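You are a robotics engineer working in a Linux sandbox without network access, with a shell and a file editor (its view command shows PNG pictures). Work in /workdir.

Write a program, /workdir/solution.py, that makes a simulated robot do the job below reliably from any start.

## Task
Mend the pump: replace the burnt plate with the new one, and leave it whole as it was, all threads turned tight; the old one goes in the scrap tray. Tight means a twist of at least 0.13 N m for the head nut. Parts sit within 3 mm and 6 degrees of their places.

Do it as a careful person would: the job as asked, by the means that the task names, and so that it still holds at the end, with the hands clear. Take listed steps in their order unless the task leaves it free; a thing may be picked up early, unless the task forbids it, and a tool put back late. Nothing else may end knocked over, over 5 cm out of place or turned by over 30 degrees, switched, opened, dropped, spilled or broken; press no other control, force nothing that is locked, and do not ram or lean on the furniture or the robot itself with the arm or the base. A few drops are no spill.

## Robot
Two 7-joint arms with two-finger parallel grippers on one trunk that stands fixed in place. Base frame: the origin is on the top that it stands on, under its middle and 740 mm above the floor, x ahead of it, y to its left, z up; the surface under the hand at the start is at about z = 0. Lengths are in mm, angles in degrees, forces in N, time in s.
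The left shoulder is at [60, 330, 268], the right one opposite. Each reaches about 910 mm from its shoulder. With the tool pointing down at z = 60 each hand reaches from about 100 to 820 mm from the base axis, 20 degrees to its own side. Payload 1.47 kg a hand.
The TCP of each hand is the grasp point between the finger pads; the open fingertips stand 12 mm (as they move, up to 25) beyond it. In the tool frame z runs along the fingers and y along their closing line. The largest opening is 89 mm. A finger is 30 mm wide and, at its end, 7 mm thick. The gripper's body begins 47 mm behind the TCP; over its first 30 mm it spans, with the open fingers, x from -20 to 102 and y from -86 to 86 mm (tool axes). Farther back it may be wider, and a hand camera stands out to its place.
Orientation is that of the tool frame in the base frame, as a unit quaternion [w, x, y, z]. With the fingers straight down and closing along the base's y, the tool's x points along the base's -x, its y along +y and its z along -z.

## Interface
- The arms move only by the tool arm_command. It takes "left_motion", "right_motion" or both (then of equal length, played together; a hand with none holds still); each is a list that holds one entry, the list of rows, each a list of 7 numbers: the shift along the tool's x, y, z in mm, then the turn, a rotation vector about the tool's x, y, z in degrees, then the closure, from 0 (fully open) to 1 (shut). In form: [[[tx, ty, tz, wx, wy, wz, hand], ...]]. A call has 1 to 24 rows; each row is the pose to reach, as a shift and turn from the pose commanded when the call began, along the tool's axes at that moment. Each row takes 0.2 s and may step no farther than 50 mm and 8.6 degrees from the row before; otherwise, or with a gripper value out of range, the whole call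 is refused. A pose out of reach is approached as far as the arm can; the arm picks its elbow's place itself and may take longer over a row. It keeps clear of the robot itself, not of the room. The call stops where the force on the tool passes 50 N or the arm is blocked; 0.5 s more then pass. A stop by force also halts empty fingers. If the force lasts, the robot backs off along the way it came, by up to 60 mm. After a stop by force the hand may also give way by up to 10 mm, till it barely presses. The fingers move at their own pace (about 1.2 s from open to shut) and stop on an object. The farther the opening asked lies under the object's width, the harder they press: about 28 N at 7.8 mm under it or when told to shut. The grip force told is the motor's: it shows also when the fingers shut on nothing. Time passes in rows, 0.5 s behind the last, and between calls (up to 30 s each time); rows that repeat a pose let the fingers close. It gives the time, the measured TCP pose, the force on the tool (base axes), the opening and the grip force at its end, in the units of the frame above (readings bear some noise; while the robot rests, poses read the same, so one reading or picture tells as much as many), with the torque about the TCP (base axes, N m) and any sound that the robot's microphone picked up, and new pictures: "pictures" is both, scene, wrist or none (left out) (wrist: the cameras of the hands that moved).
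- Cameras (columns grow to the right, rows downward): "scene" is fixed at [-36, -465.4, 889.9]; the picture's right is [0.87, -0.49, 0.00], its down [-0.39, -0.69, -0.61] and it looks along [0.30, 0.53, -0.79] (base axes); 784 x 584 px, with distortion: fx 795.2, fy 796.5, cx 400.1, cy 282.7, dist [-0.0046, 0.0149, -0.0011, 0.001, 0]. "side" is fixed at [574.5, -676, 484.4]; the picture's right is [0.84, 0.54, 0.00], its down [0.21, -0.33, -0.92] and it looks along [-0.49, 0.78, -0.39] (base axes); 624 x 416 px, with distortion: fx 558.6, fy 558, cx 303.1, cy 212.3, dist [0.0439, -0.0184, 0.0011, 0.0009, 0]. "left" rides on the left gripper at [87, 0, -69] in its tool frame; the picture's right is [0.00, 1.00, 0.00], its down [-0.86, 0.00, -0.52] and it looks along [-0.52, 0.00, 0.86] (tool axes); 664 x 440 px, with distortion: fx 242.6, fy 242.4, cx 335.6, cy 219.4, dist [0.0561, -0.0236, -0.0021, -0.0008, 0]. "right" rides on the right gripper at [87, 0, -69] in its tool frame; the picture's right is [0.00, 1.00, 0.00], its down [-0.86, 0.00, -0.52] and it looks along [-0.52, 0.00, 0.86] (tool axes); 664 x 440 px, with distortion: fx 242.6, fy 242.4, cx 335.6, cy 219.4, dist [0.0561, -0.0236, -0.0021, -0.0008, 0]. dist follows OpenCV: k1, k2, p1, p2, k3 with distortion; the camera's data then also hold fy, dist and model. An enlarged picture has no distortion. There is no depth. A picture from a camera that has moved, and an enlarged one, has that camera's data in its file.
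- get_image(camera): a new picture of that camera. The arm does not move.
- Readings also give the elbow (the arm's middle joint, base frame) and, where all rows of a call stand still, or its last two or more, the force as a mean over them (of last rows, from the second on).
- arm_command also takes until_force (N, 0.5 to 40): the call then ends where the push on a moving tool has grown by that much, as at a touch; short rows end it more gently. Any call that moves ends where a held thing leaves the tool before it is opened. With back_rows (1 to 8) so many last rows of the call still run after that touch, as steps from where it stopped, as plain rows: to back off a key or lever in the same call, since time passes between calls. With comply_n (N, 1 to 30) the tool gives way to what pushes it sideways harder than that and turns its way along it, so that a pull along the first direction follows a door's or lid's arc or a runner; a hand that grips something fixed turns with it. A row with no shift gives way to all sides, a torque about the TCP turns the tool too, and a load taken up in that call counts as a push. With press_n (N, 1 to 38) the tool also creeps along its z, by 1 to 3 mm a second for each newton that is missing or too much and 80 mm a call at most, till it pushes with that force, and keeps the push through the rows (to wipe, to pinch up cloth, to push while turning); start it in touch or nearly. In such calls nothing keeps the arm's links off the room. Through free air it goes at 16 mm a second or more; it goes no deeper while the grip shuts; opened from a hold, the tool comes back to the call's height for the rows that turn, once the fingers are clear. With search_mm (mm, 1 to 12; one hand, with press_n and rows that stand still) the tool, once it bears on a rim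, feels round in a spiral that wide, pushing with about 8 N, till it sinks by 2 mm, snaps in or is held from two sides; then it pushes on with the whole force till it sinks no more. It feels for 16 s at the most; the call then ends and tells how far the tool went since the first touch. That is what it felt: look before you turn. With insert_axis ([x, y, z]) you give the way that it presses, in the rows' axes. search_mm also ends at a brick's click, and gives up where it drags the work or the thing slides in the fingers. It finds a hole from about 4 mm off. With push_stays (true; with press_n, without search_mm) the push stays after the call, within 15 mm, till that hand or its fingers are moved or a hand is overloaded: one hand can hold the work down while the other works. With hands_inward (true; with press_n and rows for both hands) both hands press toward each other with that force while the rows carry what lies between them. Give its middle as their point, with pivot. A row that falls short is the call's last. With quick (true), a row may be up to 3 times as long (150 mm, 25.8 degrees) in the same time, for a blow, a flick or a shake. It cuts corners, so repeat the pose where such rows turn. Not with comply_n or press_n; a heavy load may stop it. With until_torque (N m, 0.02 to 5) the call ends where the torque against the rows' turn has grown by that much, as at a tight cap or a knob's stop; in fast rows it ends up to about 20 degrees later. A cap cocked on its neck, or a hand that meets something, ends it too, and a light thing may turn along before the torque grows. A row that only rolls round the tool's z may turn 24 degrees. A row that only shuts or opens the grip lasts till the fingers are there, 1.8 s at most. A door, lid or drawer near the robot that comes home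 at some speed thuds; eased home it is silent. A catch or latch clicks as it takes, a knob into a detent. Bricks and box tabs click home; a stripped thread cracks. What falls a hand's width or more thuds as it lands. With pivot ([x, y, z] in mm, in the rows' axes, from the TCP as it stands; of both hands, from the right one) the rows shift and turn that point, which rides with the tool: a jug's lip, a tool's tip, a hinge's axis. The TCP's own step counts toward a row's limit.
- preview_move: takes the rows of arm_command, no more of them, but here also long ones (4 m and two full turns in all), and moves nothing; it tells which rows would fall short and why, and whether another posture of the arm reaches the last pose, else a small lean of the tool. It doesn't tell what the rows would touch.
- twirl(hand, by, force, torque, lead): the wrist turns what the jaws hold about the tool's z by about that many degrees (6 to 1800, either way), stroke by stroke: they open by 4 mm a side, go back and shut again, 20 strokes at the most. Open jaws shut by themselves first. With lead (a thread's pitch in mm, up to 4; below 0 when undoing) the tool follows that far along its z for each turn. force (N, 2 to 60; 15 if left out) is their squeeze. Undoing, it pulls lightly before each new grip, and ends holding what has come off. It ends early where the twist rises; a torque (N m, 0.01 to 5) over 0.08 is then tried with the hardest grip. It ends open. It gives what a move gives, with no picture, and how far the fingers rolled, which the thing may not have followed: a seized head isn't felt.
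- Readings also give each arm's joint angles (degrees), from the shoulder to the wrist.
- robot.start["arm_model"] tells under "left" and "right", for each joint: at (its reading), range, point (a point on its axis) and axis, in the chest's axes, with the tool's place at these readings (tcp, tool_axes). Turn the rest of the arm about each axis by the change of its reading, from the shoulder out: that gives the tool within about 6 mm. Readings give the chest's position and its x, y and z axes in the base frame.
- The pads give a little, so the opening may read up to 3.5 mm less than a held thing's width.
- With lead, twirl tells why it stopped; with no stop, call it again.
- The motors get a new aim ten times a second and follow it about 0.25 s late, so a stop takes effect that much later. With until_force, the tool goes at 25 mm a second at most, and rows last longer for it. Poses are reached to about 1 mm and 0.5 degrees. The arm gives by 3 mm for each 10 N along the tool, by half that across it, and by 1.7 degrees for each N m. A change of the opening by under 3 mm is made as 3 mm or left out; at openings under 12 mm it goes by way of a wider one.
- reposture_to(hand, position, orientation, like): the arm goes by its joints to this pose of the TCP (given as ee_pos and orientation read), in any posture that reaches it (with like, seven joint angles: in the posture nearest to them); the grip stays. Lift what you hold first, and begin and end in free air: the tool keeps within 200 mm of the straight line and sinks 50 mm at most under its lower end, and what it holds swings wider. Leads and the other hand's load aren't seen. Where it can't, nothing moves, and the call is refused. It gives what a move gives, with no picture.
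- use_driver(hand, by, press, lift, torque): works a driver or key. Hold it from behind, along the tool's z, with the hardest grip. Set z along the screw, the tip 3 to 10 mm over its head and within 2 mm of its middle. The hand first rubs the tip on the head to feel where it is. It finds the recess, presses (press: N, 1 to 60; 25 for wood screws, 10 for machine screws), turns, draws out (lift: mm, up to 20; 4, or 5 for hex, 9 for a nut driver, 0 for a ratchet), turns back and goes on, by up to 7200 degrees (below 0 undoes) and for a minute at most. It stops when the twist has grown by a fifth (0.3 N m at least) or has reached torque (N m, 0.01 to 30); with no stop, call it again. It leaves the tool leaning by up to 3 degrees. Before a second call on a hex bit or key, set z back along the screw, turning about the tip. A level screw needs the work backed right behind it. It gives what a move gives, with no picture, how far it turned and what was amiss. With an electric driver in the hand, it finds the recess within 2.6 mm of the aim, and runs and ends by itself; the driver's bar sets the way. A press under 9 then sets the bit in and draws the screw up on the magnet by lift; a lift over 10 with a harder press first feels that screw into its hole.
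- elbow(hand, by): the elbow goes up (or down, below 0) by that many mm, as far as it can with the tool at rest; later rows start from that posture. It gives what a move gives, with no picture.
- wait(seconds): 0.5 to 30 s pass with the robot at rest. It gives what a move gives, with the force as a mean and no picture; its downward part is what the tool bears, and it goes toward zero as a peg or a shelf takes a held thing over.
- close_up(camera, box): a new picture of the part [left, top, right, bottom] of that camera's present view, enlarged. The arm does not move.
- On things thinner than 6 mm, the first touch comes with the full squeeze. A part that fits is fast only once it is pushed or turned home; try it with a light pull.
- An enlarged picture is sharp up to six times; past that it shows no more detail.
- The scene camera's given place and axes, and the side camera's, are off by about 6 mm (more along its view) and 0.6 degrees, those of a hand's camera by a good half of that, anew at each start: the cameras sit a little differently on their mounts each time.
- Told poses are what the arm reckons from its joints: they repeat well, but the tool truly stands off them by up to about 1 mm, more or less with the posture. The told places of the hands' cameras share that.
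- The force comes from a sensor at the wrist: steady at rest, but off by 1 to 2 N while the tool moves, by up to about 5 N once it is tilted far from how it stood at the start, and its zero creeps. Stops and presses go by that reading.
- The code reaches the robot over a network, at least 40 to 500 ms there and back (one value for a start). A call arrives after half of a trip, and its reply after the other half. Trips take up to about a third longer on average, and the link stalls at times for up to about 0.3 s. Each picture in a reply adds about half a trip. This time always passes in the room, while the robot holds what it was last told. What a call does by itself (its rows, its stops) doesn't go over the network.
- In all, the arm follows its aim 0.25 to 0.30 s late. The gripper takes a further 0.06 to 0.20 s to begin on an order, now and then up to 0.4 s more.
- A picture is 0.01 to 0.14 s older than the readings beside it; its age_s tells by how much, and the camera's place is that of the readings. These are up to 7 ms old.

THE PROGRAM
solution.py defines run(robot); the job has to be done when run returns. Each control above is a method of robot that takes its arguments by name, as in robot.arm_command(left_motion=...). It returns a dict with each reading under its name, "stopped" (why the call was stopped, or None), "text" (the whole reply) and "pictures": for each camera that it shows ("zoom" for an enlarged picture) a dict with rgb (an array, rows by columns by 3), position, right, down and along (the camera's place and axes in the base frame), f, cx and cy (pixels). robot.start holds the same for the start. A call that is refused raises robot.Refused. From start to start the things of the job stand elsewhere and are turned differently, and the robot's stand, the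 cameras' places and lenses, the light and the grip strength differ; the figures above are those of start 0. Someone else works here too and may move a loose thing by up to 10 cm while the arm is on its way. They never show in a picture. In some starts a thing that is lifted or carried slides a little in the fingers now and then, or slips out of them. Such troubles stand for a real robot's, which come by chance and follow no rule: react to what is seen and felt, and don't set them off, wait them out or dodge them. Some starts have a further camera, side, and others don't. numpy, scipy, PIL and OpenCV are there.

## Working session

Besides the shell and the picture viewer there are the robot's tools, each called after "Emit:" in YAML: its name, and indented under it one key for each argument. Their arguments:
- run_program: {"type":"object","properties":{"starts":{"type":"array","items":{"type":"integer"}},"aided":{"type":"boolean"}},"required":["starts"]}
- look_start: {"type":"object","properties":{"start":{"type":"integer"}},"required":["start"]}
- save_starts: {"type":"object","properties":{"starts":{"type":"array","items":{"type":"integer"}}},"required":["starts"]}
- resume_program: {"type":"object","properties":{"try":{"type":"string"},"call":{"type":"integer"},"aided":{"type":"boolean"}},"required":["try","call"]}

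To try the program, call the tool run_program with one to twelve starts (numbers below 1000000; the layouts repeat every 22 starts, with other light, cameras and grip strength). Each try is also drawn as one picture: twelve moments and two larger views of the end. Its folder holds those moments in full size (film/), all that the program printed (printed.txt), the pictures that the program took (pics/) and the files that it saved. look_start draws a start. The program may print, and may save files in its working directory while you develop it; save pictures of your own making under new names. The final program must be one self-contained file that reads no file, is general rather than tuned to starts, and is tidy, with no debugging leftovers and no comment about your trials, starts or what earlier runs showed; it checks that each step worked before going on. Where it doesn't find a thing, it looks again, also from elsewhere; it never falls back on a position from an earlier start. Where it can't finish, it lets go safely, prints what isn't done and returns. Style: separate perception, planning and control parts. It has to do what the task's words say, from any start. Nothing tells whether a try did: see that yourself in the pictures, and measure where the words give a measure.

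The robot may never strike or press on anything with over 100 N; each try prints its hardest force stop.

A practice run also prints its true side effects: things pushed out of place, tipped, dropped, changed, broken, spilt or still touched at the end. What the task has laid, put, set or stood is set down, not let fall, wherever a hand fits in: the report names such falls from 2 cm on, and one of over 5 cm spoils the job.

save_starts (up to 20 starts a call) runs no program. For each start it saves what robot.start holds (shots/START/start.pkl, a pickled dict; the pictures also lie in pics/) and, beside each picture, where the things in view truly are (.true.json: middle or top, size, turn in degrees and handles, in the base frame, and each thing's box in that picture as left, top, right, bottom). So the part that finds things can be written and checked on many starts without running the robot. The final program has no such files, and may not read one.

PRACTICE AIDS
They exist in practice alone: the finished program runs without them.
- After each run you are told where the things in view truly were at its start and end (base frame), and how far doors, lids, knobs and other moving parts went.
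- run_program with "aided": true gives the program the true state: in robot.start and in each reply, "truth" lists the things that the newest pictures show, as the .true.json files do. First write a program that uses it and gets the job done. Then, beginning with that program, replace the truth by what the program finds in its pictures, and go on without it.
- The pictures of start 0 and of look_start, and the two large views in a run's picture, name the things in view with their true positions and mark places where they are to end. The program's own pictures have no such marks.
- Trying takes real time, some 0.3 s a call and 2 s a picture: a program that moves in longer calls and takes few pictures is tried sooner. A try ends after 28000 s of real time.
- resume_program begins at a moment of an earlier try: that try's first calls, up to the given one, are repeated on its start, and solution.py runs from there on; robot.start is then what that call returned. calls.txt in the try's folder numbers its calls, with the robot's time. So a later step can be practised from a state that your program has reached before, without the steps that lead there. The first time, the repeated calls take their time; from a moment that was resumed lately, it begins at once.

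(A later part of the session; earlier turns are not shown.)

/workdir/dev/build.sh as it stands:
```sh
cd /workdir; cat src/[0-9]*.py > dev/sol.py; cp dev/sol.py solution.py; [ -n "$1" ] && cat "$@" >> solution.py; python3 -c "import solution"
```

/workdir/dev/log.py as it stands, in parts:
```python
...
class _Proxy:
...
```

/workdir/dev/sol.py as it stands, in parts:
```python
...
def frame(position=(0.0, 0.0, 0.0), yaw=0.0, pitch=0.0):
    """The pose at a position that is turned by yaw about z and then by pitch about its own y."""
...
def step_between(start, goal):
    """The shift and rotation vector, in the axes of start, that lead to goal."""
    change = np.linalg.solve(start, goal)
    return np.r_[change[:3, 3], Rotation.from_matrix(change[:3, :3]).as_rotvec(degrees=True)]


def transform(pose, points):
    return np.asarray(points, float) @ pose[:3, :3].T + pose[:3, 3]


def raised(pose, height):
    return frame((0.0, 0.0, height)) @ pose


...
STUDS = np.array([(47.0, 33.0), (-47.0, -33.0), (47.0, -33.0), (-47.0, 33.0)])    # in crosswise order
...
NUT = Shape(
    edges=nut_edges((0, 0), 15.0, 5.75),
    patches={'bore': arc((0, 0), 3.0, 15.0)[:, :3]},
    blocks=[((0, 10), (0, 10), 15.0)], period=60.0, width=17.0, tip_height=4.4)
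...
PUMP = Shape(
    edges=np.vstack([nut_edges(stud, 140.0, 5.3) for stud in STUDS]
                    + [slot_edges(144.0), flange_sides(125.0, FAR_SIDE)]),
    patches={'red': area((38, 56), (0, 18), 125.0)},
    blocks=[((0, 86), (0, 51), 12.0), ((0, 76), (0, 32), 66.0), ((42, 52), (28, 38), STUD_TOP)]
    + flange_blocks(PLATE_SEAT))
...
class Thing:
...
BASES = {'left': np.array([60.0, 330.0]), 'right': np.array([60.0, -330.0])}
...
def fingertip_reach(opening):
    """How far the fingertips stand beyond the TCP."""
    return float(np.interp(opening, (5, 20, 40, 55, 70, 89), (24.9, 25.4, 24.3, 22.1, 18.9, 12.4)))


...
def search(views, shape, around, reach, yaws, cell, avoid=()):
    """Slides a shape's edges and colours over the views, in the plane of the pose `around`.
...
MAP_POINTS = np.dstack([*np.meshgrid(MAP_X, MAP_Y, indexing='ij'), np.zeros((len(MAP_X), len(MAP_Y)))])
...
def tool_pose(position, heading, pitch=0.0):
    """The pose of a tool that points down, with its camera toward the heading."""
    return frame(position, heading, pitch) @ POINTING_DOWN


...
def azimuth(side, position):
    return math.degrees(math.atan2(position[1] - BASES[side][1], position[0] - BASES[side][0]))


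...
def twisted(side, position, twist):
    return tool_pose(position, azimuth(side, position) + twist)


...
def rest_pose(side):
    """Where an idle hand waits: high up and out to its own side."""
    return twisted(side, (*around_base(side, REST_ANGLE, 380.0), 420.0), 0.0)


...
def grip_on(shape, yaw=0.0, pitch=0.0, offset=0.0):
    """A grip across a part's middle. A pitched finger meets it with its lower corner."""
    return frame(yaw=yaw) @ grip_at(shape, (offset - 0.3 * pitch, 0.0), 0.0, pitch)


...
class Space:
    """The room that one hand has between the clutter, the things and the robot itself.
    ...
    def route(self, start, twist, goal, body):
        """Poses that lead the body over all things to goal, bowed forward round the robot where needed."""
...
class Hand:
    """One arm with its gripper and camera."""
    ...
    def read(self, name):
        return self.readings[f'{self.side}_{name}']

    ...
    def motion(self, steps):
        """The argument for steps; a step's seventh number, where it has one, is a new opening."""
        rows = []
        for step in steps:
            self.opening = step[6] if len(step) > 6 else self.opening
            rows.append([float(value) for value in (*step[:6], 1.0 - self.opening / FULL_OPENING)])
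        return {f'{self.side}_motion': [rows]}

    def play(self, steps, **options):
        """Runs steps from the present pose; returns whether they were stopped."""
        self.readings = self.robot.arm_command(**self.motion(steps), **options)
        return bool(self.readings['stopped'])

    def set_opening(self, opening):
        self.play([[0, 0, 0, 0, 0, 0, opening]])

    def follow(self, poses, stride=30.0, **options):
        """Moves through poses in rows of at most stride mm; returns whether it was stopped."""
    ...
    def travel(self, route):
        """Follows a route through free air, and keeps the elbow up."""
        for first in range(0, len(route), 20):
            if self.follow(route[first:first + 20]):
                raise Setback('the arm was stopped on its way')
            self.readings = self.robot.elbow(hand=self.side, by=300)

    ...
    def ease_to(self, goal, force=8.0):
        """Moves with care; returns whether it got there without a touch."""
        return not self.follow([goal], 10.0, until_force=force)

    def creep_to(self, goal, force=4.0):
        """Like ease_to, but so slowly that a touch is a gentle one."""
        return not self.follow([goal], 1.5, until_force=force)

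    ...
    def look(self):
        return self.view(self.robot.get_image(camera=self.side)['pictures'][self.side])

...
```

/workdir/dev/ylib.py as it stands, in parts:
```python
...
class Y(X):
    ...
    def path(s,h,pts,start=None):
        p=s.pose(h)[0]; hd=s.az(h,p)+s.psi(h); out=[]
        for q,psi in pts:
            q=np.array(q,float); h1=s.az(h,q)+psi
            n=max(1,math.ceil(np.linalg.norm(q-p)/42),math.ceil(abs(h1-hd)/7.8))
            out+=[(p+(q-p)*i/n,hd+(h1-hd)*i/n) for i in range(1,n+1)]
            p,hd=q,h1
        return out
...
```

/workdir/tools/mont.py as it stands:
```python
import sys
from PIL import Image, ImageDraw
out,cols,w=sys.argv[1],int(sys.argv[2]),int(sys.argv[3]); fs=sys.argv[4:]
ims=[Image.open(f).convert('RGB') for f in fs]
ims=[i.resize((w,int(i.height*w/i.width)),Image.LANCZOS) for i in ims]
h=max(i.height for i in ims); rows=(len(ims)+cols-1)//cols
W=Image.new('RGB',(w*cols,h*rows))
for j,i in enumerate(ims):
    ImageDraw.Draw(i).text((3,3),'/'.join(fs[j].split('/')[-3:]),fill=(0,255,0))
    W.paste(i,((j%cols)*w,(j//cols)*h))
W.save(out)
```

```bash
cd /workdir; cat dev/lay.py; python3 dev/lay.py | head -30; cat dev/t9.py; ls runs/015_start6 | head -30; ls shots/6/pics
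```

```text
from tp import *
for s in range(22):
    T=truth(s); st=pickle.load(open(f'/workdir/shots/{s}/start.pkl','rb'))
    def f(n):
        t=T.get(n)
        if not t: return None
        c=t.get('centre',t.get('top')); return (int(c[0]),int(c[1]),int(t['yaw']))
    print(s,'pump',f('red air shroud'),'new',f('new plate'),'tray',f('scrap'),'leaf',f('pump leaflet'),'L',np.array(st['left_ee_pos']).round(),'R',np.array(st['right_ee_pos']).round(), [k for k in T if k not in('red air shroud','new plate','scrap','pump leaflet','head nut','burnt plate','finned cylinder head')])
0 pump (200, -70, -90) new (184, -221, -135) tray (213, 283, -104) leaf (468, 98, -78) L [383.  84. 382.] R [ 389. -250.  351.] []
1 pump (200, -470, -90) new (104, -653, -36) tray (170, -162, -80) leaf None L [316. -54. 389.] R [  68. -731.  369.] ['red-handled valve', 'push-in gauge', 'push-in coupler', 'white flow valve', 'bronze silencer', 'black end cap']
2 pump (250, -420, -90) new (138, -533, -85) tray (191, -170, -57) leaf (508, -235, -93) L [318. -38. 406.] R [  68. -730.  325.] ['red-handled valve', 'push-in gauge', 'bronze silencer', 'push-in coupler', 'white flow valve', 'black end cap']
3 pump (250, -220, -90) new (264, -390, -151) tray (138, 45, -85) leaf (525, -23, -71) L [319. -35. 394.] R [ 394. -442.  416.] ['scrap tray']
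4 pump (200, -470, -90) new (173, -682, -101) tray (169, -179, -93) leaf None L [463.  -9. 338.] R [  69. -731.  380.] ['red-handled valve', 'push-in coupler', 'push-in gauge', 'white flow valve', 'bronze silencer']
5 pump (250, -220, -90) new (218, -72, -103) tray (157, 134, -66) leaf (586, -259, -77) L [315. -60. 393.] R [ 389. -429.  383.] []
6 pump (200, -70, -90) new (101, -196, 127) tray (83, 155, -101) leaf (573, -24, -91) L [385.  68. 347.] R [ 276. -277.  422.] []
7 pump (200, -470, -90) new (321, -645, 104) tray (182, -203, -89) leaf (521, -257, -106) L [316. -51. 370.] R [  68. -730.  324.] ['red-handled valve', 'push-in gauge', 'push-in coupler', 'white flow valve', 'bronze silencer']
8 pump (200, -170, -90) new (344, -382, -114) tray (150, 159, -106) leaf (553, -190, -90) L [319. -31. 389.] R [ 434. -451.  382.] []
9 pump (250, -220, -90) new (342, -138, -53) tray (165, 139, -119) leaf (572, -57, -79) L [385. -70. 363.] R [ 430. -446.  406.] []
10 pump (250, -220, -90) new (197, -367, 64) tray (228, 115, -113) leaf (546, -66, -103) L [462. -30. 351.] R [ 330. -370.  376.] ['scrap tray']
11 pump (250, -270, -90) new (258, -471, 38) tray (207, 92, -125) leaf (507, -66, -107) L [388. -56. 332.] R [ 395. -449.  322.] ['scrap tray', 'red-handled valve', 'push-in gauge']
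12 pump (200, -120, -90) new (318, -212, 82) tray (171, 144, -92) leaf (538, -69, -97) L [392. -15. 382.] R [ 337. -317.  345.] []
13 pump (250, -220, -90) new (368, -191, -58) tray (167, 55, -106) leaf (573, -77, -88) L [316. -56. 409.] R [ 372. -522.  360.] ['scrap tray']
14 pump (200, -170, -90) new (269, -348, 173) tray (201, 109, -92) leaf (491, -39, -91) L [391. -29. 322.] R [ 378. -446.  351.] ['scrap tray']
15 pump (200, -70, -90) new (338, -218, -2) tray (217, 152, -92) leaf (559, 41, -94) L [462.  23. 380.] R [ 331. -210.  364.] []
16 pump (250, -220, -90) new (372, -429, 137) tray (129, 142, -97) leaf (590, -156, -87) L [391. -19. 423.] R [ 345. -365.  372.] []
17 pump (200, -70, -90) new (270, -287, -31) tray (230, 232, -71) leaf (504, -22, -94) L [387.  61. 339.] R [ 354. -297.  330.] ['scrap tray']
18 pump (200, -70, -90) new (113, -213, -176) tray (258, 245, -116) leaf (571, -38, -89) L [384.  79. 398.] R [ 395. -241.  334.] ['scrap tray']
19 pump (250, -220, -90) new (272, -396, 25) tray (173, 144, -127) leaf (524, -110, -90) L [391. -12. 417.] R [ 412. -486.  332.] []
20 pump (250, -220, -90) new (270, -376, 50) tray (299, 127, -89) leaf (545, -81, -105) L [318. -30. 389.] R [ 399. -498.  327.] ['scrap tray']
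21 pump (200, -220, -90) new (79, -189, 48) tray (251, 125, -70) leaf (528, -222, -81) L [315. -61. 418.] R [ 378. -464.  423.] []
from tp import *
def world(s):
    D=f'/workdir/runs/007_start{s}/'; m,p=cal(s); T=truth(s)
    R=[lv(D+n+'.pkl',m) for n in('ov_r0','ov_r1','ov_r2','cal0','cal1','cal2')]; L=[lv(D+'ov_l0.pkl',np.zeros(6))]
    P=Planner(); P.pump=Thing('pump',PUMP,p,fitted=True)
    def fit(n,sh,pos): q=p@frame(pos); return Thing(n,sh,q,q,True)
    parts=dict(shroud=fit('shroud',SHROUD,(0,0,122)),head=fit('head',HEAD,(0,0,90)),burnt=fit('burnt',BURNT_PLATE,(0,0,80)))
    for i,st in enumerate(STUDS): parts[f'nut{i}']=fit('nut',NUT,(*st,125))
    c=T['new plate']; parts['new']=Thing('new',NEW_PLATE,frame((*c['centre'][:2],0),c['yaw']),p@frame((0,0,80)))
    c=T['scrap']; parts['tray']=Thing('tray',TRAY,frame((*c['top'][:2],0),c['yaw']))
    P.things=[P.pump]+list(parts.values()); P.clutter=clutter_heights([R,L],P.things); P.choose_main_side()
    return P,parts
def show(P,marks=()):
    sp=P.space(P.main_side); H=P.clutter.copy()
    im=cv2.resize(cv2.applyColorMap(np.uint8(H*255/300),cv2.COLORMAP_JET)[::-1,::-1],None,fx=2,fy=2,interpolation=0)
    px=lambda q:(int((900-q[1])/2.5),int((650-q[0])/2.5))
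    for t in P.things:
        for q in transform(t.pose,t.shape.underside): cv2.circle(im,px(q),1,(255,255,255),-1)
    for t,pose in marks:
        for q in transform(pose,t.shape.underside): cv2.circle(im,px(q),1,(0,255,255),-1)
    for b in BASES.values(): cv2.circle(im,px(b),23,(200,200,200),1)
    return im
def gd(side,tool): return f'{side[0]} at {tool[:3,3].round()} tw {twist_of(side,tool):.0f} pitch {pitch_of(tool):.0f}'
def sim(P,part,goalf,marks):
    for k in range(3):
        t0=time.time(); goal=goalf(); c,g=P.grasp(part,goal)
        dc,d=P.drag(part,goal) if c>DRAG_COST else (math.inf,None)
        if dc<c: print(f'  {part.name}: DRAG {c:.1f}>{dc:.1f}',gd('right',part.pose@d[0]),'by',(d[1]-part.pose)[:2,3],f'{time.time()-t0:.1f}s'); part.pose=d[1]; marks.append((part,d[1])); continue
        if g is None: print('  NO GRASP',part.name); return
        if dc<math.inf: print('   (new drag',round(dc,1),'vs',round(c,1),')')
        side,grip=g; txt=f'  {part.name}: pick {gd(side,part.pose@grip)} c={P.rater(side,part,P.site_of(part))(grip)[0]:.1f}'; part.fitted=False
        pose=goal and P.placing(side,part,grip,goal); done=pose is not None or goal is None
        if pose is None: pose=P.parking(side,part,grip,goal); marks.append((part,pose))
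        print(txt,'->',gd(side,pose@grip),'done' if done else 'RELAY',f'{time.time()-t0:.1f}s'); part.pose=pose
        if done: return
if __name__=='__main__':
  ims=[]
  for s in (0,6):
    P,parts=world(s); print(s,P.main_side,[P.sweeps(parts[f'nut{i}'])[:2] for i in range(4)]); marks=[]; new0=parts['new'].pose; gh=P.stand_ins(parts['new']); P.things+=gh
    for n in('nut0','nut1','nut2','nut3','shroud','head'): sim(P,parts[n],lambda:None,marks)
    sim(P,parts['burnt'],lambda:P.tray_site(parts['burnt'],parts['tray']),marks)
    P.things=[t for t in P.things if t not in gh]
    for n in('new','head','shroud','nut0'): sim(P,parts[n],lambda:P.seat_site(parts[n]),marks); parts[n].fitted=True
    parts['new'].pose=new0; ims.append(show(P,marks))

calls.txt
film
film.png
log.txt
pics
printed.txt
solution.py
v102_rest.pkl
v102_rest.png
v160_rest.pkl
v160_rest.png
v213_rest.pkl
v213_rest.png
000_left.json
000_left.png
000_left.true.json
000_right.json
000_right.png
000_right.true.json
000_scene.json
000_scene.png
000_scene.true.json
000_side.json
000_side.png
000_side.true.json
```

```bash
cd /workdir; python3 dev/v.py 015_start21 s | head -12; python3 dev/v.py 015_start21 205 232 230 ; grep -n "search\|grasp" runs/015_start6/log.txt | head -12 | cut -c1-200
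```

```text
254 !! SETBACK in unscrew the arm cannot turn it
278 !! SETBACK in unscrew the arm cannot turn it
302 !! SETBACK in unscrew the arm cannot turn it
453 572],[-0.09596334393085447,-0.00485676185919289,-0.04963048012032361,-0.021002499876330263,0.23027169749571808,26.7731508091865,0.9101123595505618]]]}
205 arm r t501 2 [0 0 -1.5 0 0 0 0.9] p [232.1,-172.5,163.1] hd 162.3 F [-3.1,6.1,-0.8] Tz -0.02 w 16.8 ez 497 
206 arm r t502 5 [0 0 -7. 0 0.1 0 0.9] {uf: 4.0} p [232.1,-172.5,163.1] hd 162.4 F [-1.9,3.1,0.6] Tz -0.01 w 16.8 ez 497 ["STOP 3: touch's line,as far along as the tool got"]
207 arm r t504 1 [0 0 1.5 0 0 0 0.9] p [232.2,-172.5,163.1] hd 162.4 F [-2.9,2.1,2.7] Tz 0.0 w 16.8 ez 497 
208 arm r t508 11 [0 0 0 0 0 -120.1 0.7] p [233.1,-173.8,161.2] hd -77.7 F [-0.7,0.0,0.3] Tz 0.0 w 28.3 ez 464 
209 arm r t510 2 [-0.5 -0.2 -1.5 -0.2 0 0.2 0.9] p [233.2,-173.3,163.2] hd -77.4 F [-0.1,-0.3,0.5] Tz 0.0 w 17.1 ez 466 
210 arm r t513 10 [0 0 -1. 0 0 120 0.9] p [233.3,-172.9,164.2] hd 162.6 F [-0.4,0.2,0.6] Tz -0.02 w 17.1 ez 498 
211 arm r t514 2 [0 0 -1.5 0 0 0 0.9] p [233.3,-172.9,164.2] hd 162.4 F [0.6,0.4,-2.7] Tz 0.02 w 17.1 ez 498 
212 arm r t516 1 [0 0 1.5 0 0 0 0.9] p [233.3,-172.9,164.2] hd 162.4 F [-0.4,-0.6,-0.2] Tz 0.02 w 17.1 ez 498 
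213 arm r t519 12 [0 0 0 0 0 -119.8 0.7] p [233.4,-172.9,164.4] hd -78.0 F [0.1,-0.1,0.6] Tz 0.0 w 28.3 ez 465 
214 arm r t522 2 [0.3 0.3 0.7 0.1 0.2 -0.1 0.9] p [233.2,-172.9,163.1] hd -77.7 F [0.4,0.3,0.0] Tz 0.0 w 16.8 ez 466 
215 arm r t525 10 [0 0 -1. 0 0 120 0.9] p [233.2,-173.0,164.3] hd 162.3 F [0.2,0.2,0.4] Tz 0.0 w 16.8 ez 498 
216 arm r t526 2 [0 0 -1.5 0 0 0 0.9] p [232.9,-173.1,166.1] hd 162.3 F [-0.4,0.0,0.3] Tz 0.0 w 16.8 ez 497 
217 arm r t528 4 [-0.2 0.2 -5.2 0 0 0 0.9] {uf: 4.0} p [233.3,-173.0,171.4] hd 162.3 F [-0.2,-0.1,0.2] Tz 0.0 w 16.8 ez 496 
218 arm r t531 5 [0.2 0 -48.3 0 0 0 0.9] {uf: 18.0} p [233.1,-173.5,219.6] hd 162.4 F [0.0,0.0,0.1] Tz -0.01 w 16.8 ez 489 
 # 219 held NUT exp [232.98 -173.48 189.9 162.39 0.23] diff [0.73 -0.18 1.58 0.06 -0.18 0.] [0.99,0.99,0.99] TRUE [233.0,-174.0,198.0] 132.0 1
>> set_down third nut
221 arm r t538 20 [76.6 83.7 136.7 -0.1 -0.3 102.4 0.9] p [185.3,-70.6,82.8] hd 60.0 F [0.3,-0.2,0.4] Tz 0.0 w 16.8 ez 559 
 # 223 held NUT exp [185.97 -70.03 54.78 60 0.28] diff [-0.08 -0.08 -0.1 0.11 0.05 -0.] [0.9,0.9,0.9] TRUE [186.0,-70.0,61.0] 30.0 0
225 arm r t542 1 [-0.1 -0.7 0 -0.1 -0.2 0 0.9] p [185.0,-69.9,82.8] hd 60.0 F [-0.4,-0.1,0.1] Tz 0.0 w 16.8 ez 559 
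226 arm r t545 5 [-0.1 -0.3 47.6 0.2 0.4 0 0.9] {uf: 8.0} p [184.6,-70.3,35.3] hd 60.0 F [-0.2,-0.1,0.5] Tz 0.01 w 16.8 ez 565 
227 arm r t548 10 [0 0.2 14.1 -0.1 -0.2 0 0.9] {uf: 4.0} p [184.5,-69.9,28.9] hd 60.0 F [-0.7,0.2,0.2] Tz 0.01 w 16.8 ez 565 ["STOP 7: touch's line,as far along as the tool got"]
228 arm r t549 1 [0 0 0 0 0 0 0.7] p [184.5,-69.9,28.8] hd 60.0 F [-0.5,0.4,0.5] Tz 0.0 w 28.3 ez 565 
229 arm r t551 2 [-0.1 0.5 -54.1 -0.1 -0.2 0 0.7] p [184.5,-70.9,83.0] hd 59.8 F [-0.6,-0.2,-0.1] Tz 0.0 w 28.3 ez 559 
 # 230 rest NUT exp [185.39 -69.99 0 60 0.] diff [0 0.24 0.62 -0.02 0.02 -0.] [0.74] TRUE [185.0,-70.0,8.0] 30.0 0
>> unscrew fourth nut
231 arm r t556 14 [-179.2 84.7 -124.6 0.5 0.4 29.5 0.7] p [167.8,-266.5,209.2] hd 30.7 F [0.3,-0.4,0.7] Tz -0.01 w 28.3 ez 351 
 # 233 rest NUT exp [167.55 -267.11 125. 90.2 0.] diff [-0.21 0.04 0.36 0.02 -0.04 -0.] [0.61] TRUE [167.0,-267.0,133.0] -90.0 0
25:  # search PUMP [205. -72.   0.  90.   0.] 0.27
26:  # search NEW_PLATE [ 109. -198.    0.  126.    0.] 0.27
27:  # search TRAY [ 88. 156.   0.  78.   0.] 0.69
44:>> grasp new plate
45:<< grasp 40.3 ('left', array([  4.91,  -0.  ,  26.97, 180.  , 168.  ]))
275:>> grasp shroud
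276:<< grasp 0.1 ('right', array([  0.  ,   0.  ,  30.63,   0.  , 180.  ]))
300:>> grasp cylinder head
301:<< grasp 0.1 ('right', array([  0.  ,   0.  ,  28.94,   0.  , 180.  ]))
325:>> grasp burnt plate
326:<< grasp 1.6 ('right', array([  0.  ,   0.  ,  24.34,   0.  , 180.  ]))
361:>> grasp new plate
```

```bash
cd /workdir; python3 dev/v.py 015_start21 233 310 330 | grep -v "^[0-9]* preview right hand would fall short" | head -20; python3 dev/v.py 015_start21 233 260 330 | head -24 | cut -c1-250; python3 tools/mont.py /tmp/m.png 2 1400 shots/6/pics/000_scene.png shots/21/pics/000_scene.png
```

```text
!! SETBACK in unscrew the arm cannot turn it
!! SETBACK in carry the arm cannot turn it
>> unscrew fourth nut
255 arm r t571 3 [-1. -0.4 -0.3 -0.3 0.1 -0.1 0.7] p [167.2,-267.2,209.4] hd 30.1 F [0.1,-0.1,0.4] Tz 0.0 w 28.3 ez 348 
 # 257 rest NUT exp [167.31 -267.44 125. 90.2 0.] diff [0.24 -0.03 0.19 0.02 -0.02 0.] [0.6] TRUE [167.0,-267.0,133.0] -90.0 0
!! SETBACK in unscrew the arm cannot turn it
!! SETBACK in carry the arm cannot turn it
>> unscrew fourth nut
279 arm r t587 3 [0 0.1 -0.2 0.1 -0.1 -0.2 0.7] p [167.2,-267.1,209.4] hd 30.7 F [0.0,0.3,0.5] Tz 0.01 w 28.3 ez 349 
 # 281 rest NUT exp [167.24 -267.26 125. 90.2 0.] diff [-0.06 -0.04 0.29 0.05 -0.03 -0.] [0.62] TRUE [167.0,-267.0,133.0] -90.0 0
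!! SETBACK in unscrew the arm cannot turn it
!! SETBACK in carry the arm cannot turn it
>> unscrew fourth nut
303 arm r t602 3 [-0.2 0.2 -0.3 0.3 -0.1 0.4 0.7] p [167.3,-267.3,210.6] hd 30.3 F [-0.3,-0.1,0.5] Tz 0.0 w 28.3 ez 350 
 # 305 rest NUT exp [167.14 -267.41 125. 90.2 0.] diff [0.44 -0.18 0.56 0.04 -0.04 -0.] [0.61] TRUE [167.0,-267.0,133.0] -90.0 0
234 preview right hand would fall short: row 1,2,3,5,7,9,10 (row 1: the arm would meet the robot's body; short by 15.0 mm and 23.0 degrees; no clear posture reaches the last pose from here; it does with the
235 preview right hand would fall short: row 4,5 (row 4: the arm would meet the robot's body; short by 0.0 mm and 16.0 degrees; another posture of the arm reaches the last pose)
236 preview right hand would fall short: row 1,2,4,6 (row 1: the arm would meet the robot's body; short by 6.0 mm and 8.0 degrees; another posture of the arm reaches the last pose)
237 preview right hand would fall short: row 3,5,7 (row 3: the arm would meet the robot's body; short by 0.0 mm and 7.0 degrees; no clear posture reaches the last pose from here; it does with the tool turned by
238 preview right hand would fall short: row 1,2,5,6 (row 1: the arm would meet the robot's body; short by 11.0 mm and 16.0 degrees; another posture of the arm reaches the last pose)
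239 preview right hand would fall short: row 3,4,7 (row 3: the arm would meet the robot's body; short by 0.0 mm and 16.0 degrees; no clear posture reaches the last pose from here; it does with the tool turned b
240 preview right hand would fall short: row 1,2,3,5,7 (row 1: the arm would meet the robot's body; short by 15.0 mm and 23.0 degrees; another posture of the arm reaches the last pose)
241 preview right hand would fall short: row 4,6,7 (row 4: the arm would meet the robot's body; short by 0.0 mm and 14.0 degrees; no clear posture reaches the last pose from here; it does with the tool turned b
242 preview right hand would fall short: row 4 (row 4: the arm would meet the robot's body; short by 0.0 mm and 16.0 degrees; another posture of the arm reaches the last pose)
243 preview right hand would fall short: row 1,2,4 (row 1: the arm would meet the robot's body; short by 6.0 mm and 8.0 degrees; another posture of the arm reaches the last pose)
244 preview right hand would fall short: row 1,2,3 (row 1: the arm would meet the robot's body; short by 15.0 mm and 23.0 degrees; another posture of the arm reaches the last pose)
245 preview right hand would fall short: row 1,2 (row 1: the arm would meet the robot's body; short by 11.0 mm and 16.0 degrees; another posture of the arm reaches the last pose)
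246 preview right hand would fall short: row 1,3,4 (row 1: the arm would meet the robot's body; short by 19.0 mm and 11.0 degrees; no clear posture reaches the last pose from here; it does with the tool turned 
247 preview right hand would fall short: row 4 (row 4: the arm would meet the robot's body; short by 0.0 mm and 14.0 degrees; another posture of the arm reaches the last pose)
248 preview right hand would fall short: row 3,4 (row 3: the arm would meet the robot's body; short by 0.0 mm and 16.0 degrees; no clear posture reaches the last pose from here; it does with the tool turned by [
249 preview right hand would fall short: row 3 (row 3: the arm would meet the robot's body; short by 0.0 mm and 3.0 degrees; another posture of the arm reaches the last pose)
250 preview right hand would fall short: row 3 (row 3: the arm would meet the robot's body; short by 0.0 mm and 7.0 degrees; another posture of the arm reaches the last pose)
251 preview right hand would fall short: row 3 (row 3: the arm would meet the robot's body; short by 0.0 mm and 13.0 degrees; another posture of the arm reaches the last pose)
252 preview right hand would fall short: row 3 (row 3: the arm would meet the robot's body; short by 0.0 mm and 19.0 degrees; another posture of the arm reaches the last pose)
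253 preview right hand would fall short: row 2,4 (row 2: the arm would meet the robot's body; short by 0.0 mm and 10.0 degrees; no clear posture reaches the last pose from here; it does with the tool turned by [
254 preview right hand would fall short: row 2,4 (row 2: the arm would meet the robot's body; short by 0.0 mm and 20.0 degrees; no clear posture reaches the last pose from here; it does with the tool turned by [
!! SETBACK in unscrew the arm cannot turn it
!! SETBACK in carry the arm cannot turn it
>> unscrew fourth nut
```

View /tmp/m.png

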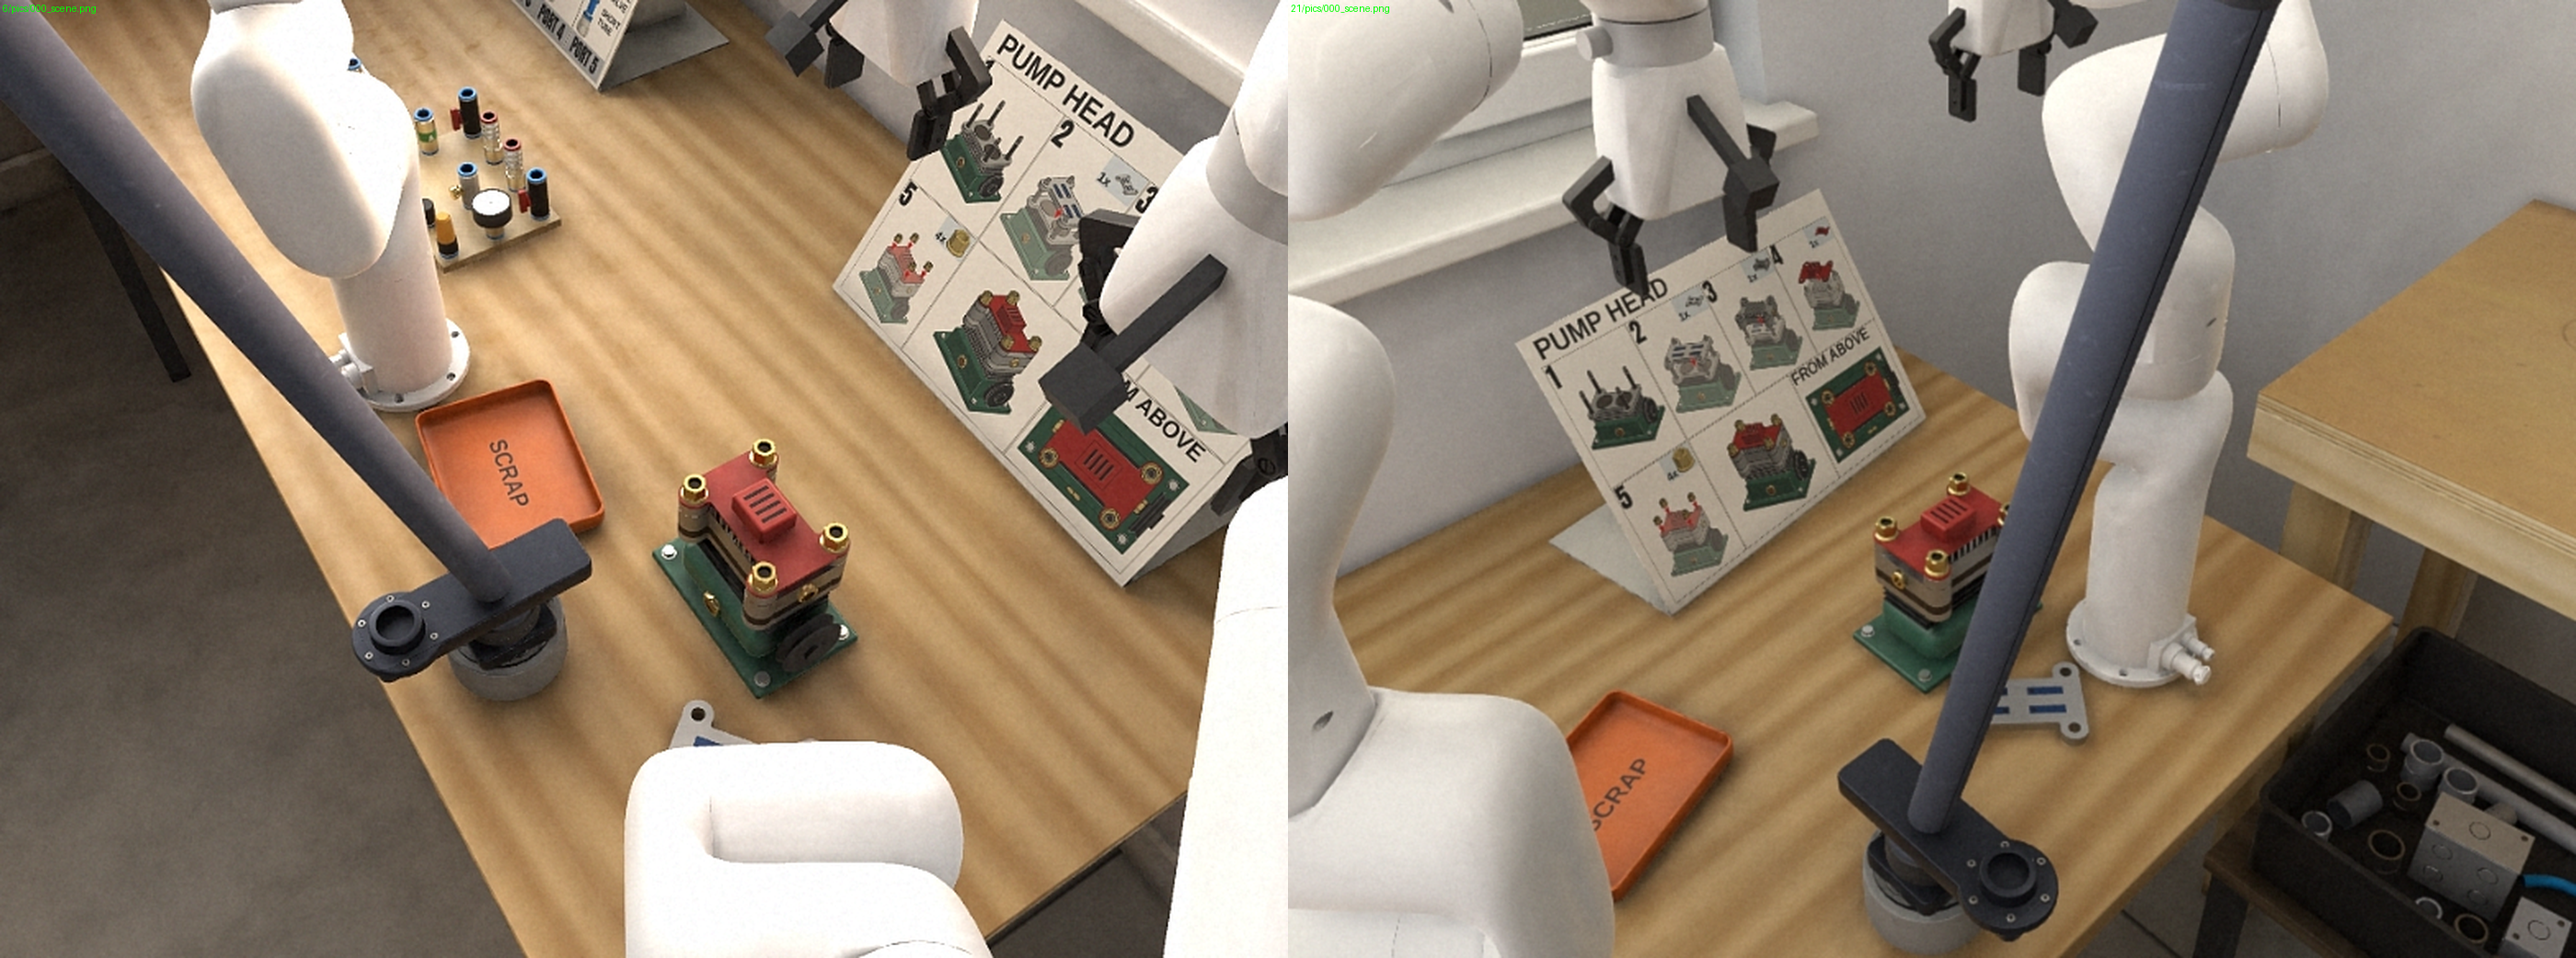

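```bash
cd /workdir; ls runs/015_start6/pics | head -30 | tr '\n' ' '; cat runs/015_start6/pics/$(ls runs/015_start6/pics | grep json | head -1); cat dev/tp.py; cat dev/e10.py; cd dev; python3 t9.py | cut -c1-200; sed -n 40,48p ../runs/015_start6/log.txt | cut -c1-200
```

```text
000_left.json 000_left.png 000_right.json 000_right.png 000_scene.json 000_scene.png 000_side.json 000_side.png 006_left.json 006_left.png 010_left.json 010_left.png 014_left.json 014_left.png 026_right.json 026_right.png 029_right.json 029_right.png 033_right.json 033_right.png 048_zoom.json 048_zoom.png 049_right.json 049_right.png 054_zoom.json 054_zoom.png 055_right.json 055_right.png 059_zoom.json 059_zoom.png {"position": [299.9, 67.7, 415.4], "right": [0.0017, 1.0, 0.0009], "down": [0.8561, -0.0018, 0.5168], "along": [0.5168, -0.0001, -0.8561], "f": 242.6, "cx": 335.6, "cy": 219.4, "fy": 242.4, "dist": [0.0561, -0.0236, -0.0021, -0.0008, 0], "model": "radial", "age_s": 0.045}import sys,pickle,time,glob,json; sys.path.insert(0,'/workdir/dev')
from sol import *
np.set_printoptions(precision=2, suppress=True, linewidth=200)
MOUNT=np.eye(4); _a=math.atan2(.5165,.8563)
MOUNT[:3,:3]=np.array([[0,1,0],[-math.cos(_a),0,-math.sin(_a)],[-math.sin(_a),0,math.cos(_a)]]).T; MOUNT[:3,3]=[87,0,-69]
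def lv(f,m,opening=89):
    P,T=pickle.load(open(f,'rb')); v=View(P,np.eye(4),opening,m); v.tool=v.told@np.linalg.inv(MOUNT); v.truth=T; return v
def truth(s):
    T={}
    for f in glob.glob(f'/workdir/shots/{s}/pics/*.true.json'):
        for t in json.load(open(f))['things']: T[t['name']]=t
    return T
def pz(p): return np.r_[p[:3,3],yaw_of(p),tilt_of(p)]
def draw(v,shape,pose,name=None):
    im=v.rgb.astype(np.uint8).copy(); pts,px,ac,cl=measure_edges(v,shape,pose,1.5); u=v.project(transform(pose,pts)); e=((u-px)*ac).sum(1)
    for a,ok in zip(u,cl&(abs(e)<.4)): cv2.circle(im,tuple(np.rint(a).astype(int)),1,(0,255,0) if ok else (255,0,255),-1)
    if name: cv2.imwrite(name,im[...,::-1])
    return im
import sol
_r=sol.refine; Q=[]
def _refine(*a,**k): r=_r(*a,**k); Q.append(round(r[1],2)); return r
sol.refine=_refine
def cal(s):
    D=f'/workdir/runs/007_start{s}/'; m=np.zeros(6); c=truth(s)['red air shroud']['centre']; pump=frame((c[0],c[1],0),90)
    cz=[lv(D+f'calz{i}.pkl',m) for i in range(3)]
    return m,calibrate(cz,[find_resting(v,PUMP,pump,15) for v in cz])

import re, pickle
def run(robot):
    H={s:Hand(robot,s) for s in BASES}
    out=[]
    def move(h,goal):
        sp=Space(h.side,np.zeros(MAP_POINTS.shape[:2],np.float32),[])
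        h.travel(sp.route(h.pose,h.twist,goal,h.body))
    for idle,main in (('left','right'),('right','left')):
        h=H[main]; o=OUTWARD[idle]
        for ang,r,z in ((120,380,420),(150,380,420),(90,480,420))[:3 if idle=='left' else 1]:
            move(H[idle],twisted(idle,(*around_base(idle,ang,r),z),0.0))
            move(h,twisted(main,(300,0,330),0.0)); h.set_opening(72)
            for zz in (28,135):
              for d in (-75,-50,-20,5):
                for hd in (20,65,110,155,-25,-70):
                    P=lambda rad: tool_pose((*around_base(idle,d,rad),zz),hd*o)
                    a=P(270); b=P(80)
                    mid=tool_pose((*a[:2,3],250),hd*o)
                    t=robot.preview_move(**h.motion([step_between(h.pose,p) for p in (mid,a,b)]))['text']
                    out.append((idle,ang,r,zz,d,hd,t))
            pickle.dump(out,open('out.pkl','wb'))
        move(H[idle],twisted(idle,(300,o*200,400),0.0)) if False else None
        if idle=='left':
            move(h,rest_pose('right'))
    print(out[0],out[7])
0 right [[(-120, 120), (-90, 90)], [(-120, 120), (-90, 90)], [(-120, 120), (-90, 90)], [(-120, 120), (-90, 90)]]
  nut: pick r at [167. -23. 155.] tw 19 pitch -0 c=0.0 -> r at [320. -70.  30.] tw 45 pitch -0 done 0.2s
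  nut: pick r at [ 233. -117.  155.] tw -21 pitch -0 c=0.0 -> r at [185.  80.  30.] tw -13 pitch -0 done 0.2s
  nut: pick r at [233. -23. 155.] tw 29 pitch -0 c=0.1 -> r at [245.  80.  30.] tw 24 pitch -0 done 0.2s
  nut: pick r at [ 167. -117.  155.] tw 27 pitch -0 c=0.1 -> r at [305.  50.  30.] tw 33 pitch -0 done 0.2s
  shroud: pick r at [200. -70. 153.] tw 28 pitch -0 c=0.1 -> r at [ 470. -220.   31.] tw -15 pitch -0 done 0.6s
  head: pick r at [200. -70. 119.] tw 28 pitch -0 c=0.1 -> r at [ 95. 125.  29.] tw -26 pitch -0 done 0.5s
  burnt: pick r at [200. -71. 107.] tw 28 pitch -12 c=0.1 -> r at [220. 268.  31.] tw 1 pitch -12 done 0.8s
  new: DRAG 18.7>6.8 r at [ 249. -220.   28.] tw -75 pitch 6 by [106.25 -28.47] 0.3s
  new: pick r at [ 290. -249.   24.] tw 26 pitch -0 c=0.1 -> r at [200. -70. 104.] tw 28 pitch -0 done 0.2s
  head: pick r at [ 95. 125.  29.] tw -26 pitch -0 c=0.1 -> r at [200. -70. 119.] tw 28 pitch -0 done 0.2s
  shroud: pick r at [ 470. -220.   31.] tw -15 pitch -0 c=0.0 -> r at [200. -70. 153.] tw 28 pitch -0 done 0.2s
  nut: pick r at [320. -70.  30.] tw 45 pitch -0 c=0.5 -> r at [167. -23. 155.] tw -11 pitch -0 done 0.2s
6 right [[(-120, 120), (-90, 90)], [(-120, 120), (-90, 90)], [(-120, 120), (-90, 90)], [(-120, 120), (-90, 90)]]
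  nut: pick r at [167. -22. 155.] tw 19 pitch -0 c=0.0 -> r at [320. -84.  30.] tw 17 pitch -0 done 0.2s
  nut: pick r at [ 233. -116.  155.] tw -21 pitch -0 c=0.0 -> r at [320.   6.  30.] tw 8 pitch -0 done 0.2s
  nut: pick r at [233. -22. 155.] tw 29 pitch -0 c=0.1 -> r at [ 320. -159.   30.] tw -3 pitch -0 done 0.2s
  nut: pick r at [ 167. -116.  155.] tw 26 pitch -0 c=0.1 -> r at [200.  81.  30.] tw 19 pitch -0 done 0.2s
  shroud: pick r at [200. -69. 153.] tw 28 pitch -0 c=0.1 -> r at [ 275. -249.   31.] tw -21 pitch -0 done 0.6s
  head: pick r at [200. -69. 119.] tw 28 pitch -0 c=0.1 -> r at [290. 126.  29.] tw 27 pitch -0 done 0.5s
  burnt: pick r at [200. -69. 104.] tw 28 pitch -0 c=0.1 -> r at [ 91. 141.  28.] tw -7 pitch -0 done 0.8s
  new: pick l at [ 108. -205.   26.] tw 32 pitch -6 c=8.9 -> l at [302. 261.  26.] tw 16 pitch -6 RELAY 1.3s
  new: pick r at [290. 261.  24.] tw -69 pitch -0 c=1.0 -> r at [200. -69. 104.] tw 28 pitch -0 done 0.3s
  head: pick r at [290. 126.  29.] tw 27 pitch -0 c=0.1 -> r at [200. -69. 119.] tw 28 pitch -0 done 0.2s
  shroud: pick r at [ 275. -249.   31.] tw -21 pitch -0 c=0.0 -> r at [200. -69. 153.] tw 28 pitch -0 done 0.2s
  nut: pick r at [320. -84.  30.] tw 17 pitch -0 c=0.0 -> r at [167. -22. 155.] tw -11 pitch -0 done 0.3s
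44 elb r t94 0   p [218.8, -76.5, 235.4] hd 160.7 F [0.4, 0.2, -0.2] T [-0.02, 0.05, 0.0] w 88.8 J7 -97 ez 538 
  # 45 rest PUMP exp [205. -72.   0.  90.   0.] diff [ 6.57  6.46 -2.64  0.1  -0.32 -0.18] [0.83] TRUE [200.0, -70.0, 133.0] -90.0 0
>> drag new plate
<< drag inf
>> grasp new plate
<< grasp 40.3 ('left', array([  4.91,  -0.  ,  26.97, 180.  , 168.  ]))
>> carry first nut aside
>> unscrew first nut
47 arm r t103 17 [66.8 34.4 25.4 -0.2  0.3 89.8  0.7]  p [166.9, -21.9, 210.1] hd 71.4 F [0.1, 0.2, -0.2] T [-0.04, 0.0, 0.0] w 28.3 J7 -8 ez 550 
```

```bash
cd /workdir; for r in runs/01[2345]_start*; do r=$(basename $r); [ -f runs/$r/log.txt ] && { echo "== $r"; python3 dev/v.py $r s | grep -v "tighten\|does not get" | cut -c1-140 | head -9; }; done 2>&1 | head -120; grep -n -A12 ">> drag new plate" runs/015_start0/log.txt | grep "uf\|until" | cut -c1-220 | tail -4
```

```text
== 012_start5
107 !! SETBACK in unscrew it did not come up freely
109 24 [-152.9 -6.4 65.3 0.7 -0.2 101. 0.9] p [227.3,-176.0,192.7] hd 157.7 F [0.0,-0.2,-0.3] Tz 0.0 w 8.8 ez 484 ['STOP 3: the held thing l
109 !! SETBACK in set_down the arm was stopped on its way
== 012_start7
101 !! SETBACK in unscrew it did not come up freely
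103 2 [-32.9 160.8 80.6 0.1 -0.2 109.4 0.9] p [179.5,-427.8,193.5] hd 71.0 F [0.4,0.0,-0.2] Tz -0.01 w 8.7 ez 299 ['STOP 3: the held thing l
103 !! SETBACK in set_down the arm was stopped on its way
== 013_start0
306 !! SETBACK in put_in_tray the arm fell short of a pose
308 !! SETBACK in put_in_tray the arm fell short of a pose
310 !! SETBACK in put_in_tray the arm fell short of a pose
312 !! SETBACK in put_in_tray the arm fell short of a pose
314 !! SETBACK in put_in_tray the arm fell short of a pose
316 !! SETBACK in put_in_tray the arm fell short of a pose
318 !! SETBACK in put_in_tray the arm fell short of a pose
320 !! SETBACK in put_in_tray the arm fell short of a pose
== 013_start5
525 5.6] hd 155.1 F [0.8,-0.6,-0.9] Tz 0.0 w 16.8 ez 532 ['STOP 4: the force on the tool passed its limit at 50 N (the readings are from aft
== 013_start7
356  [0.1 -0.6 -107.2 0 0 0 0.5] {uf: 18.0} p [321.3,-644.3,59.0] hd -76.4 F [0.9,-0.2,-0.5] Tz 0.0 w 42.8 ez 554 ['STOP 4: the held thing l
356 >> find_again new plate
394 !! SETBACK in fit it has slid in the fingers
== 013_start8
356 >> find_again new plate
== 015_start0
== 015_start1
309 !! SETBACK in set_down the arm cannot reach there
311 !! SETBACK in set_down the arm cannot reach there
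336 !! SETBACK in put_in_tray the arm cannot reach there
== 015_start10
313 2 11 [0 0 -107.6 0 0 0 0.5] {uf: 18.0} p [250.8,-219.1,162.2] hd 89.4 F [-0.3,0.4,0.8] Tz -0.01 w 43.2 ez 488 ['STOP 5: the held thing l
313 >> recover cylinder head
329 !! SETBACK in set_down it has slid in the fingers
354 19 [331.7 -18.4 71.7 3. -4.9 23.4 0.5] p [242.4,-51.7,179.5] hd 84.9 F [-0.2,0.4,0.5] Tz -0.01 w 42.8 ez 559 ['STOP 10: the held thing l
354 !! SETBACK in put_in_tray the arm was stopped on its way
354 >> recover burnt plate
354 >> find_again burnt plate
== 015_start12
== 015_start15
== 015_start18
347 >> find_again new plate
386 >> find_again cylinder head
== 015_start2
== 015_start21
254 !! SETBACK in unscrew the arm cannot turn it
278 !! SETBACK in unscrew the arm cannot turn it
302 !! SETBACK in unscrew the arm cannot turn it
453 572],[-0.09596334393085447,-0.00485676185919289,-0.04963048012032361,-0.021002499876330263,0.23027169749571808,26.7731508091865,0.910112
== 015_start3
297 !! SETBACK in set_down it has slid in the fingers
308 !! SETBACK in set_down it did not come to rest at the right height
380 >> find_again new plate
== 015_start4
419 >> find_again shroud
== 015_start6
== 015_start9
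54-53 arm r t110 3 [ 0.4  0.5 25.   0.   0.1  0.5  0.7] {'until_force': 8.0} p [167.0, -23.2, 154.8] hd -49.4 F [0.1, -0.3, -0.1] T [0.03, 0.01, 0.01] w 27.6 J7 103 ez 545 
369-338 arm r t667 11 [ -0.3   0.4 107.7   0.    0.    0.2   0.5] {'until_force': 8.0} p [247.6, -218.4, 27.5] hd -45.0 F [-0.3, -0.1, -0.3] T [0.03, -0.04, 0.02] w 40.8 J7 86 ez 558 
371-340 arm r t673 9 [ 71.5 -41.1  -0.2  -0.    0.   -0.    0.8] {'until_force': 15.0} p [327.1, -238.7, 26.8] hd -44.8 F [-0.3, -0.9, -0.3] T [0.03, -0.12, 0.11] w 24.9 J7 71 ez 565 
```

```bash
cd /workdir; cat > dev/e11.py <<'E'

import re
def run(robot):
    global _LOG
    _LOG=open('log.txt','w'); T={t['name']:t for t in robot.start['truth']}; robot=_Proxy(robot)
    H={s:Hand(robot,s) for s in BASES}; h=H['right']
    c=T['red air shroud']['centre']; pump=frame((c[0],c[1],0),90)
    def move(h,goal):
        sp=Space(h.side,np.zeros(MAP_POINTS.shape[:2],np.float32),[Thing('p',PUMP,pump)])
        h.travel(sp.route(h.pose,h.twist,goal,h.body))
    def pv(poses):
        t=robot.preview_move(**h.motion([step_between(h.pose,p) for p in poses]))['text']
        m=re.search(r'fall short: row ([\d,]*)',t); return [int(x) for x in m.group(1).split(',') if x] if m else []
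    move(H['left'],rest_pose('left'))
    if abs(c[1]+70)>5:
        move(h,twisted('right',(330,c[1],300),0))
        stud=min((transform(pump,(*s,125)) for s in STUDS),key=lambda p:math.dist(p[:2],BASES['right'])); print(stud)
        az=azimuth('right',stud); h.set_opening(28)
        for lean in (0,8,15,22):
            P=lambda tw,up=0: frame(stud+[0,0,up],az+tw)@grip_on(NUT,0,lean)
            move(h,P(0,55)); print('lean',lean,h.read('elbow'),h.read('joint angles'))
            for up in (0,12,55):
              for op in (28,17):
                h.opening=op; bad=[]
                for sg in (1,-1):
                    tws=[0]+list(range(10*sg,121*sg,10*sg))+list(range(100*sg,-1*sg,-20*sg))
                    bad+=[tws[i-1] for i in pv([P(t,up) for t in tws])]
                print(' up',up,'op',op,bad)
            h.opening=28
    else:
        plate=frame((101,-196,0),127); spot=transform(plate,(-47,-33,10)); print(spot)
        for hd,pitch in ((10,20),):
            tool=tool_pose(spot+[-15*math.cos(math.radians(hd)),-15*math.sin(math.radians(hd)),0]*np.array(math.cos(math.radians(pitch)))+[0,0,15*math.sin(math.radians(pitch))],hd,pitch)@frame((0,0,-fingertip_reach(5)))
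            h.opening=5; move(h,twisted('right',(330,-250,300),0)); move(h,raised(tool,120)); h.play([[0,0,0,0,0,0,5]])
            print(pv([tool,frame((110,-40,0))@tool]))
            h.ease_to(raised(tool,6)); h.creep_to(raised(tool,-8),10.0); h.play([[0]*6]*3); print(h.read('force'),h.read('ee_pos'),tool[:3,3])
            s=h.pose
            for k in range(1,6):
                st=step_between(s,frame((22,-8,0))@s); h.play([st/3,st*2/3,st]); print(h.read('force'),h.read('ee_pos'))
            h.follow([raised(h.pose,100)]); h.look()
E
sh dev/build.sh dev/log.py dev/e11.py; python3 -c "
import sys; sys.path.insert(0,'dev')
from sol import *
print(grip_on(NUT,0,15).round(2), transform(grip_on(NUT,0,15),(0,0,-247)))"
```

```text
[[ 0.97  0.   -0.26  2.05]
 [ 0.   -1.    0.    0.  ]
 [-0.26  0.   -0.97 32.72]
 [ 0.    0.    0.    1.  ]] [ 65.97642598   0.         271.30388818]
```

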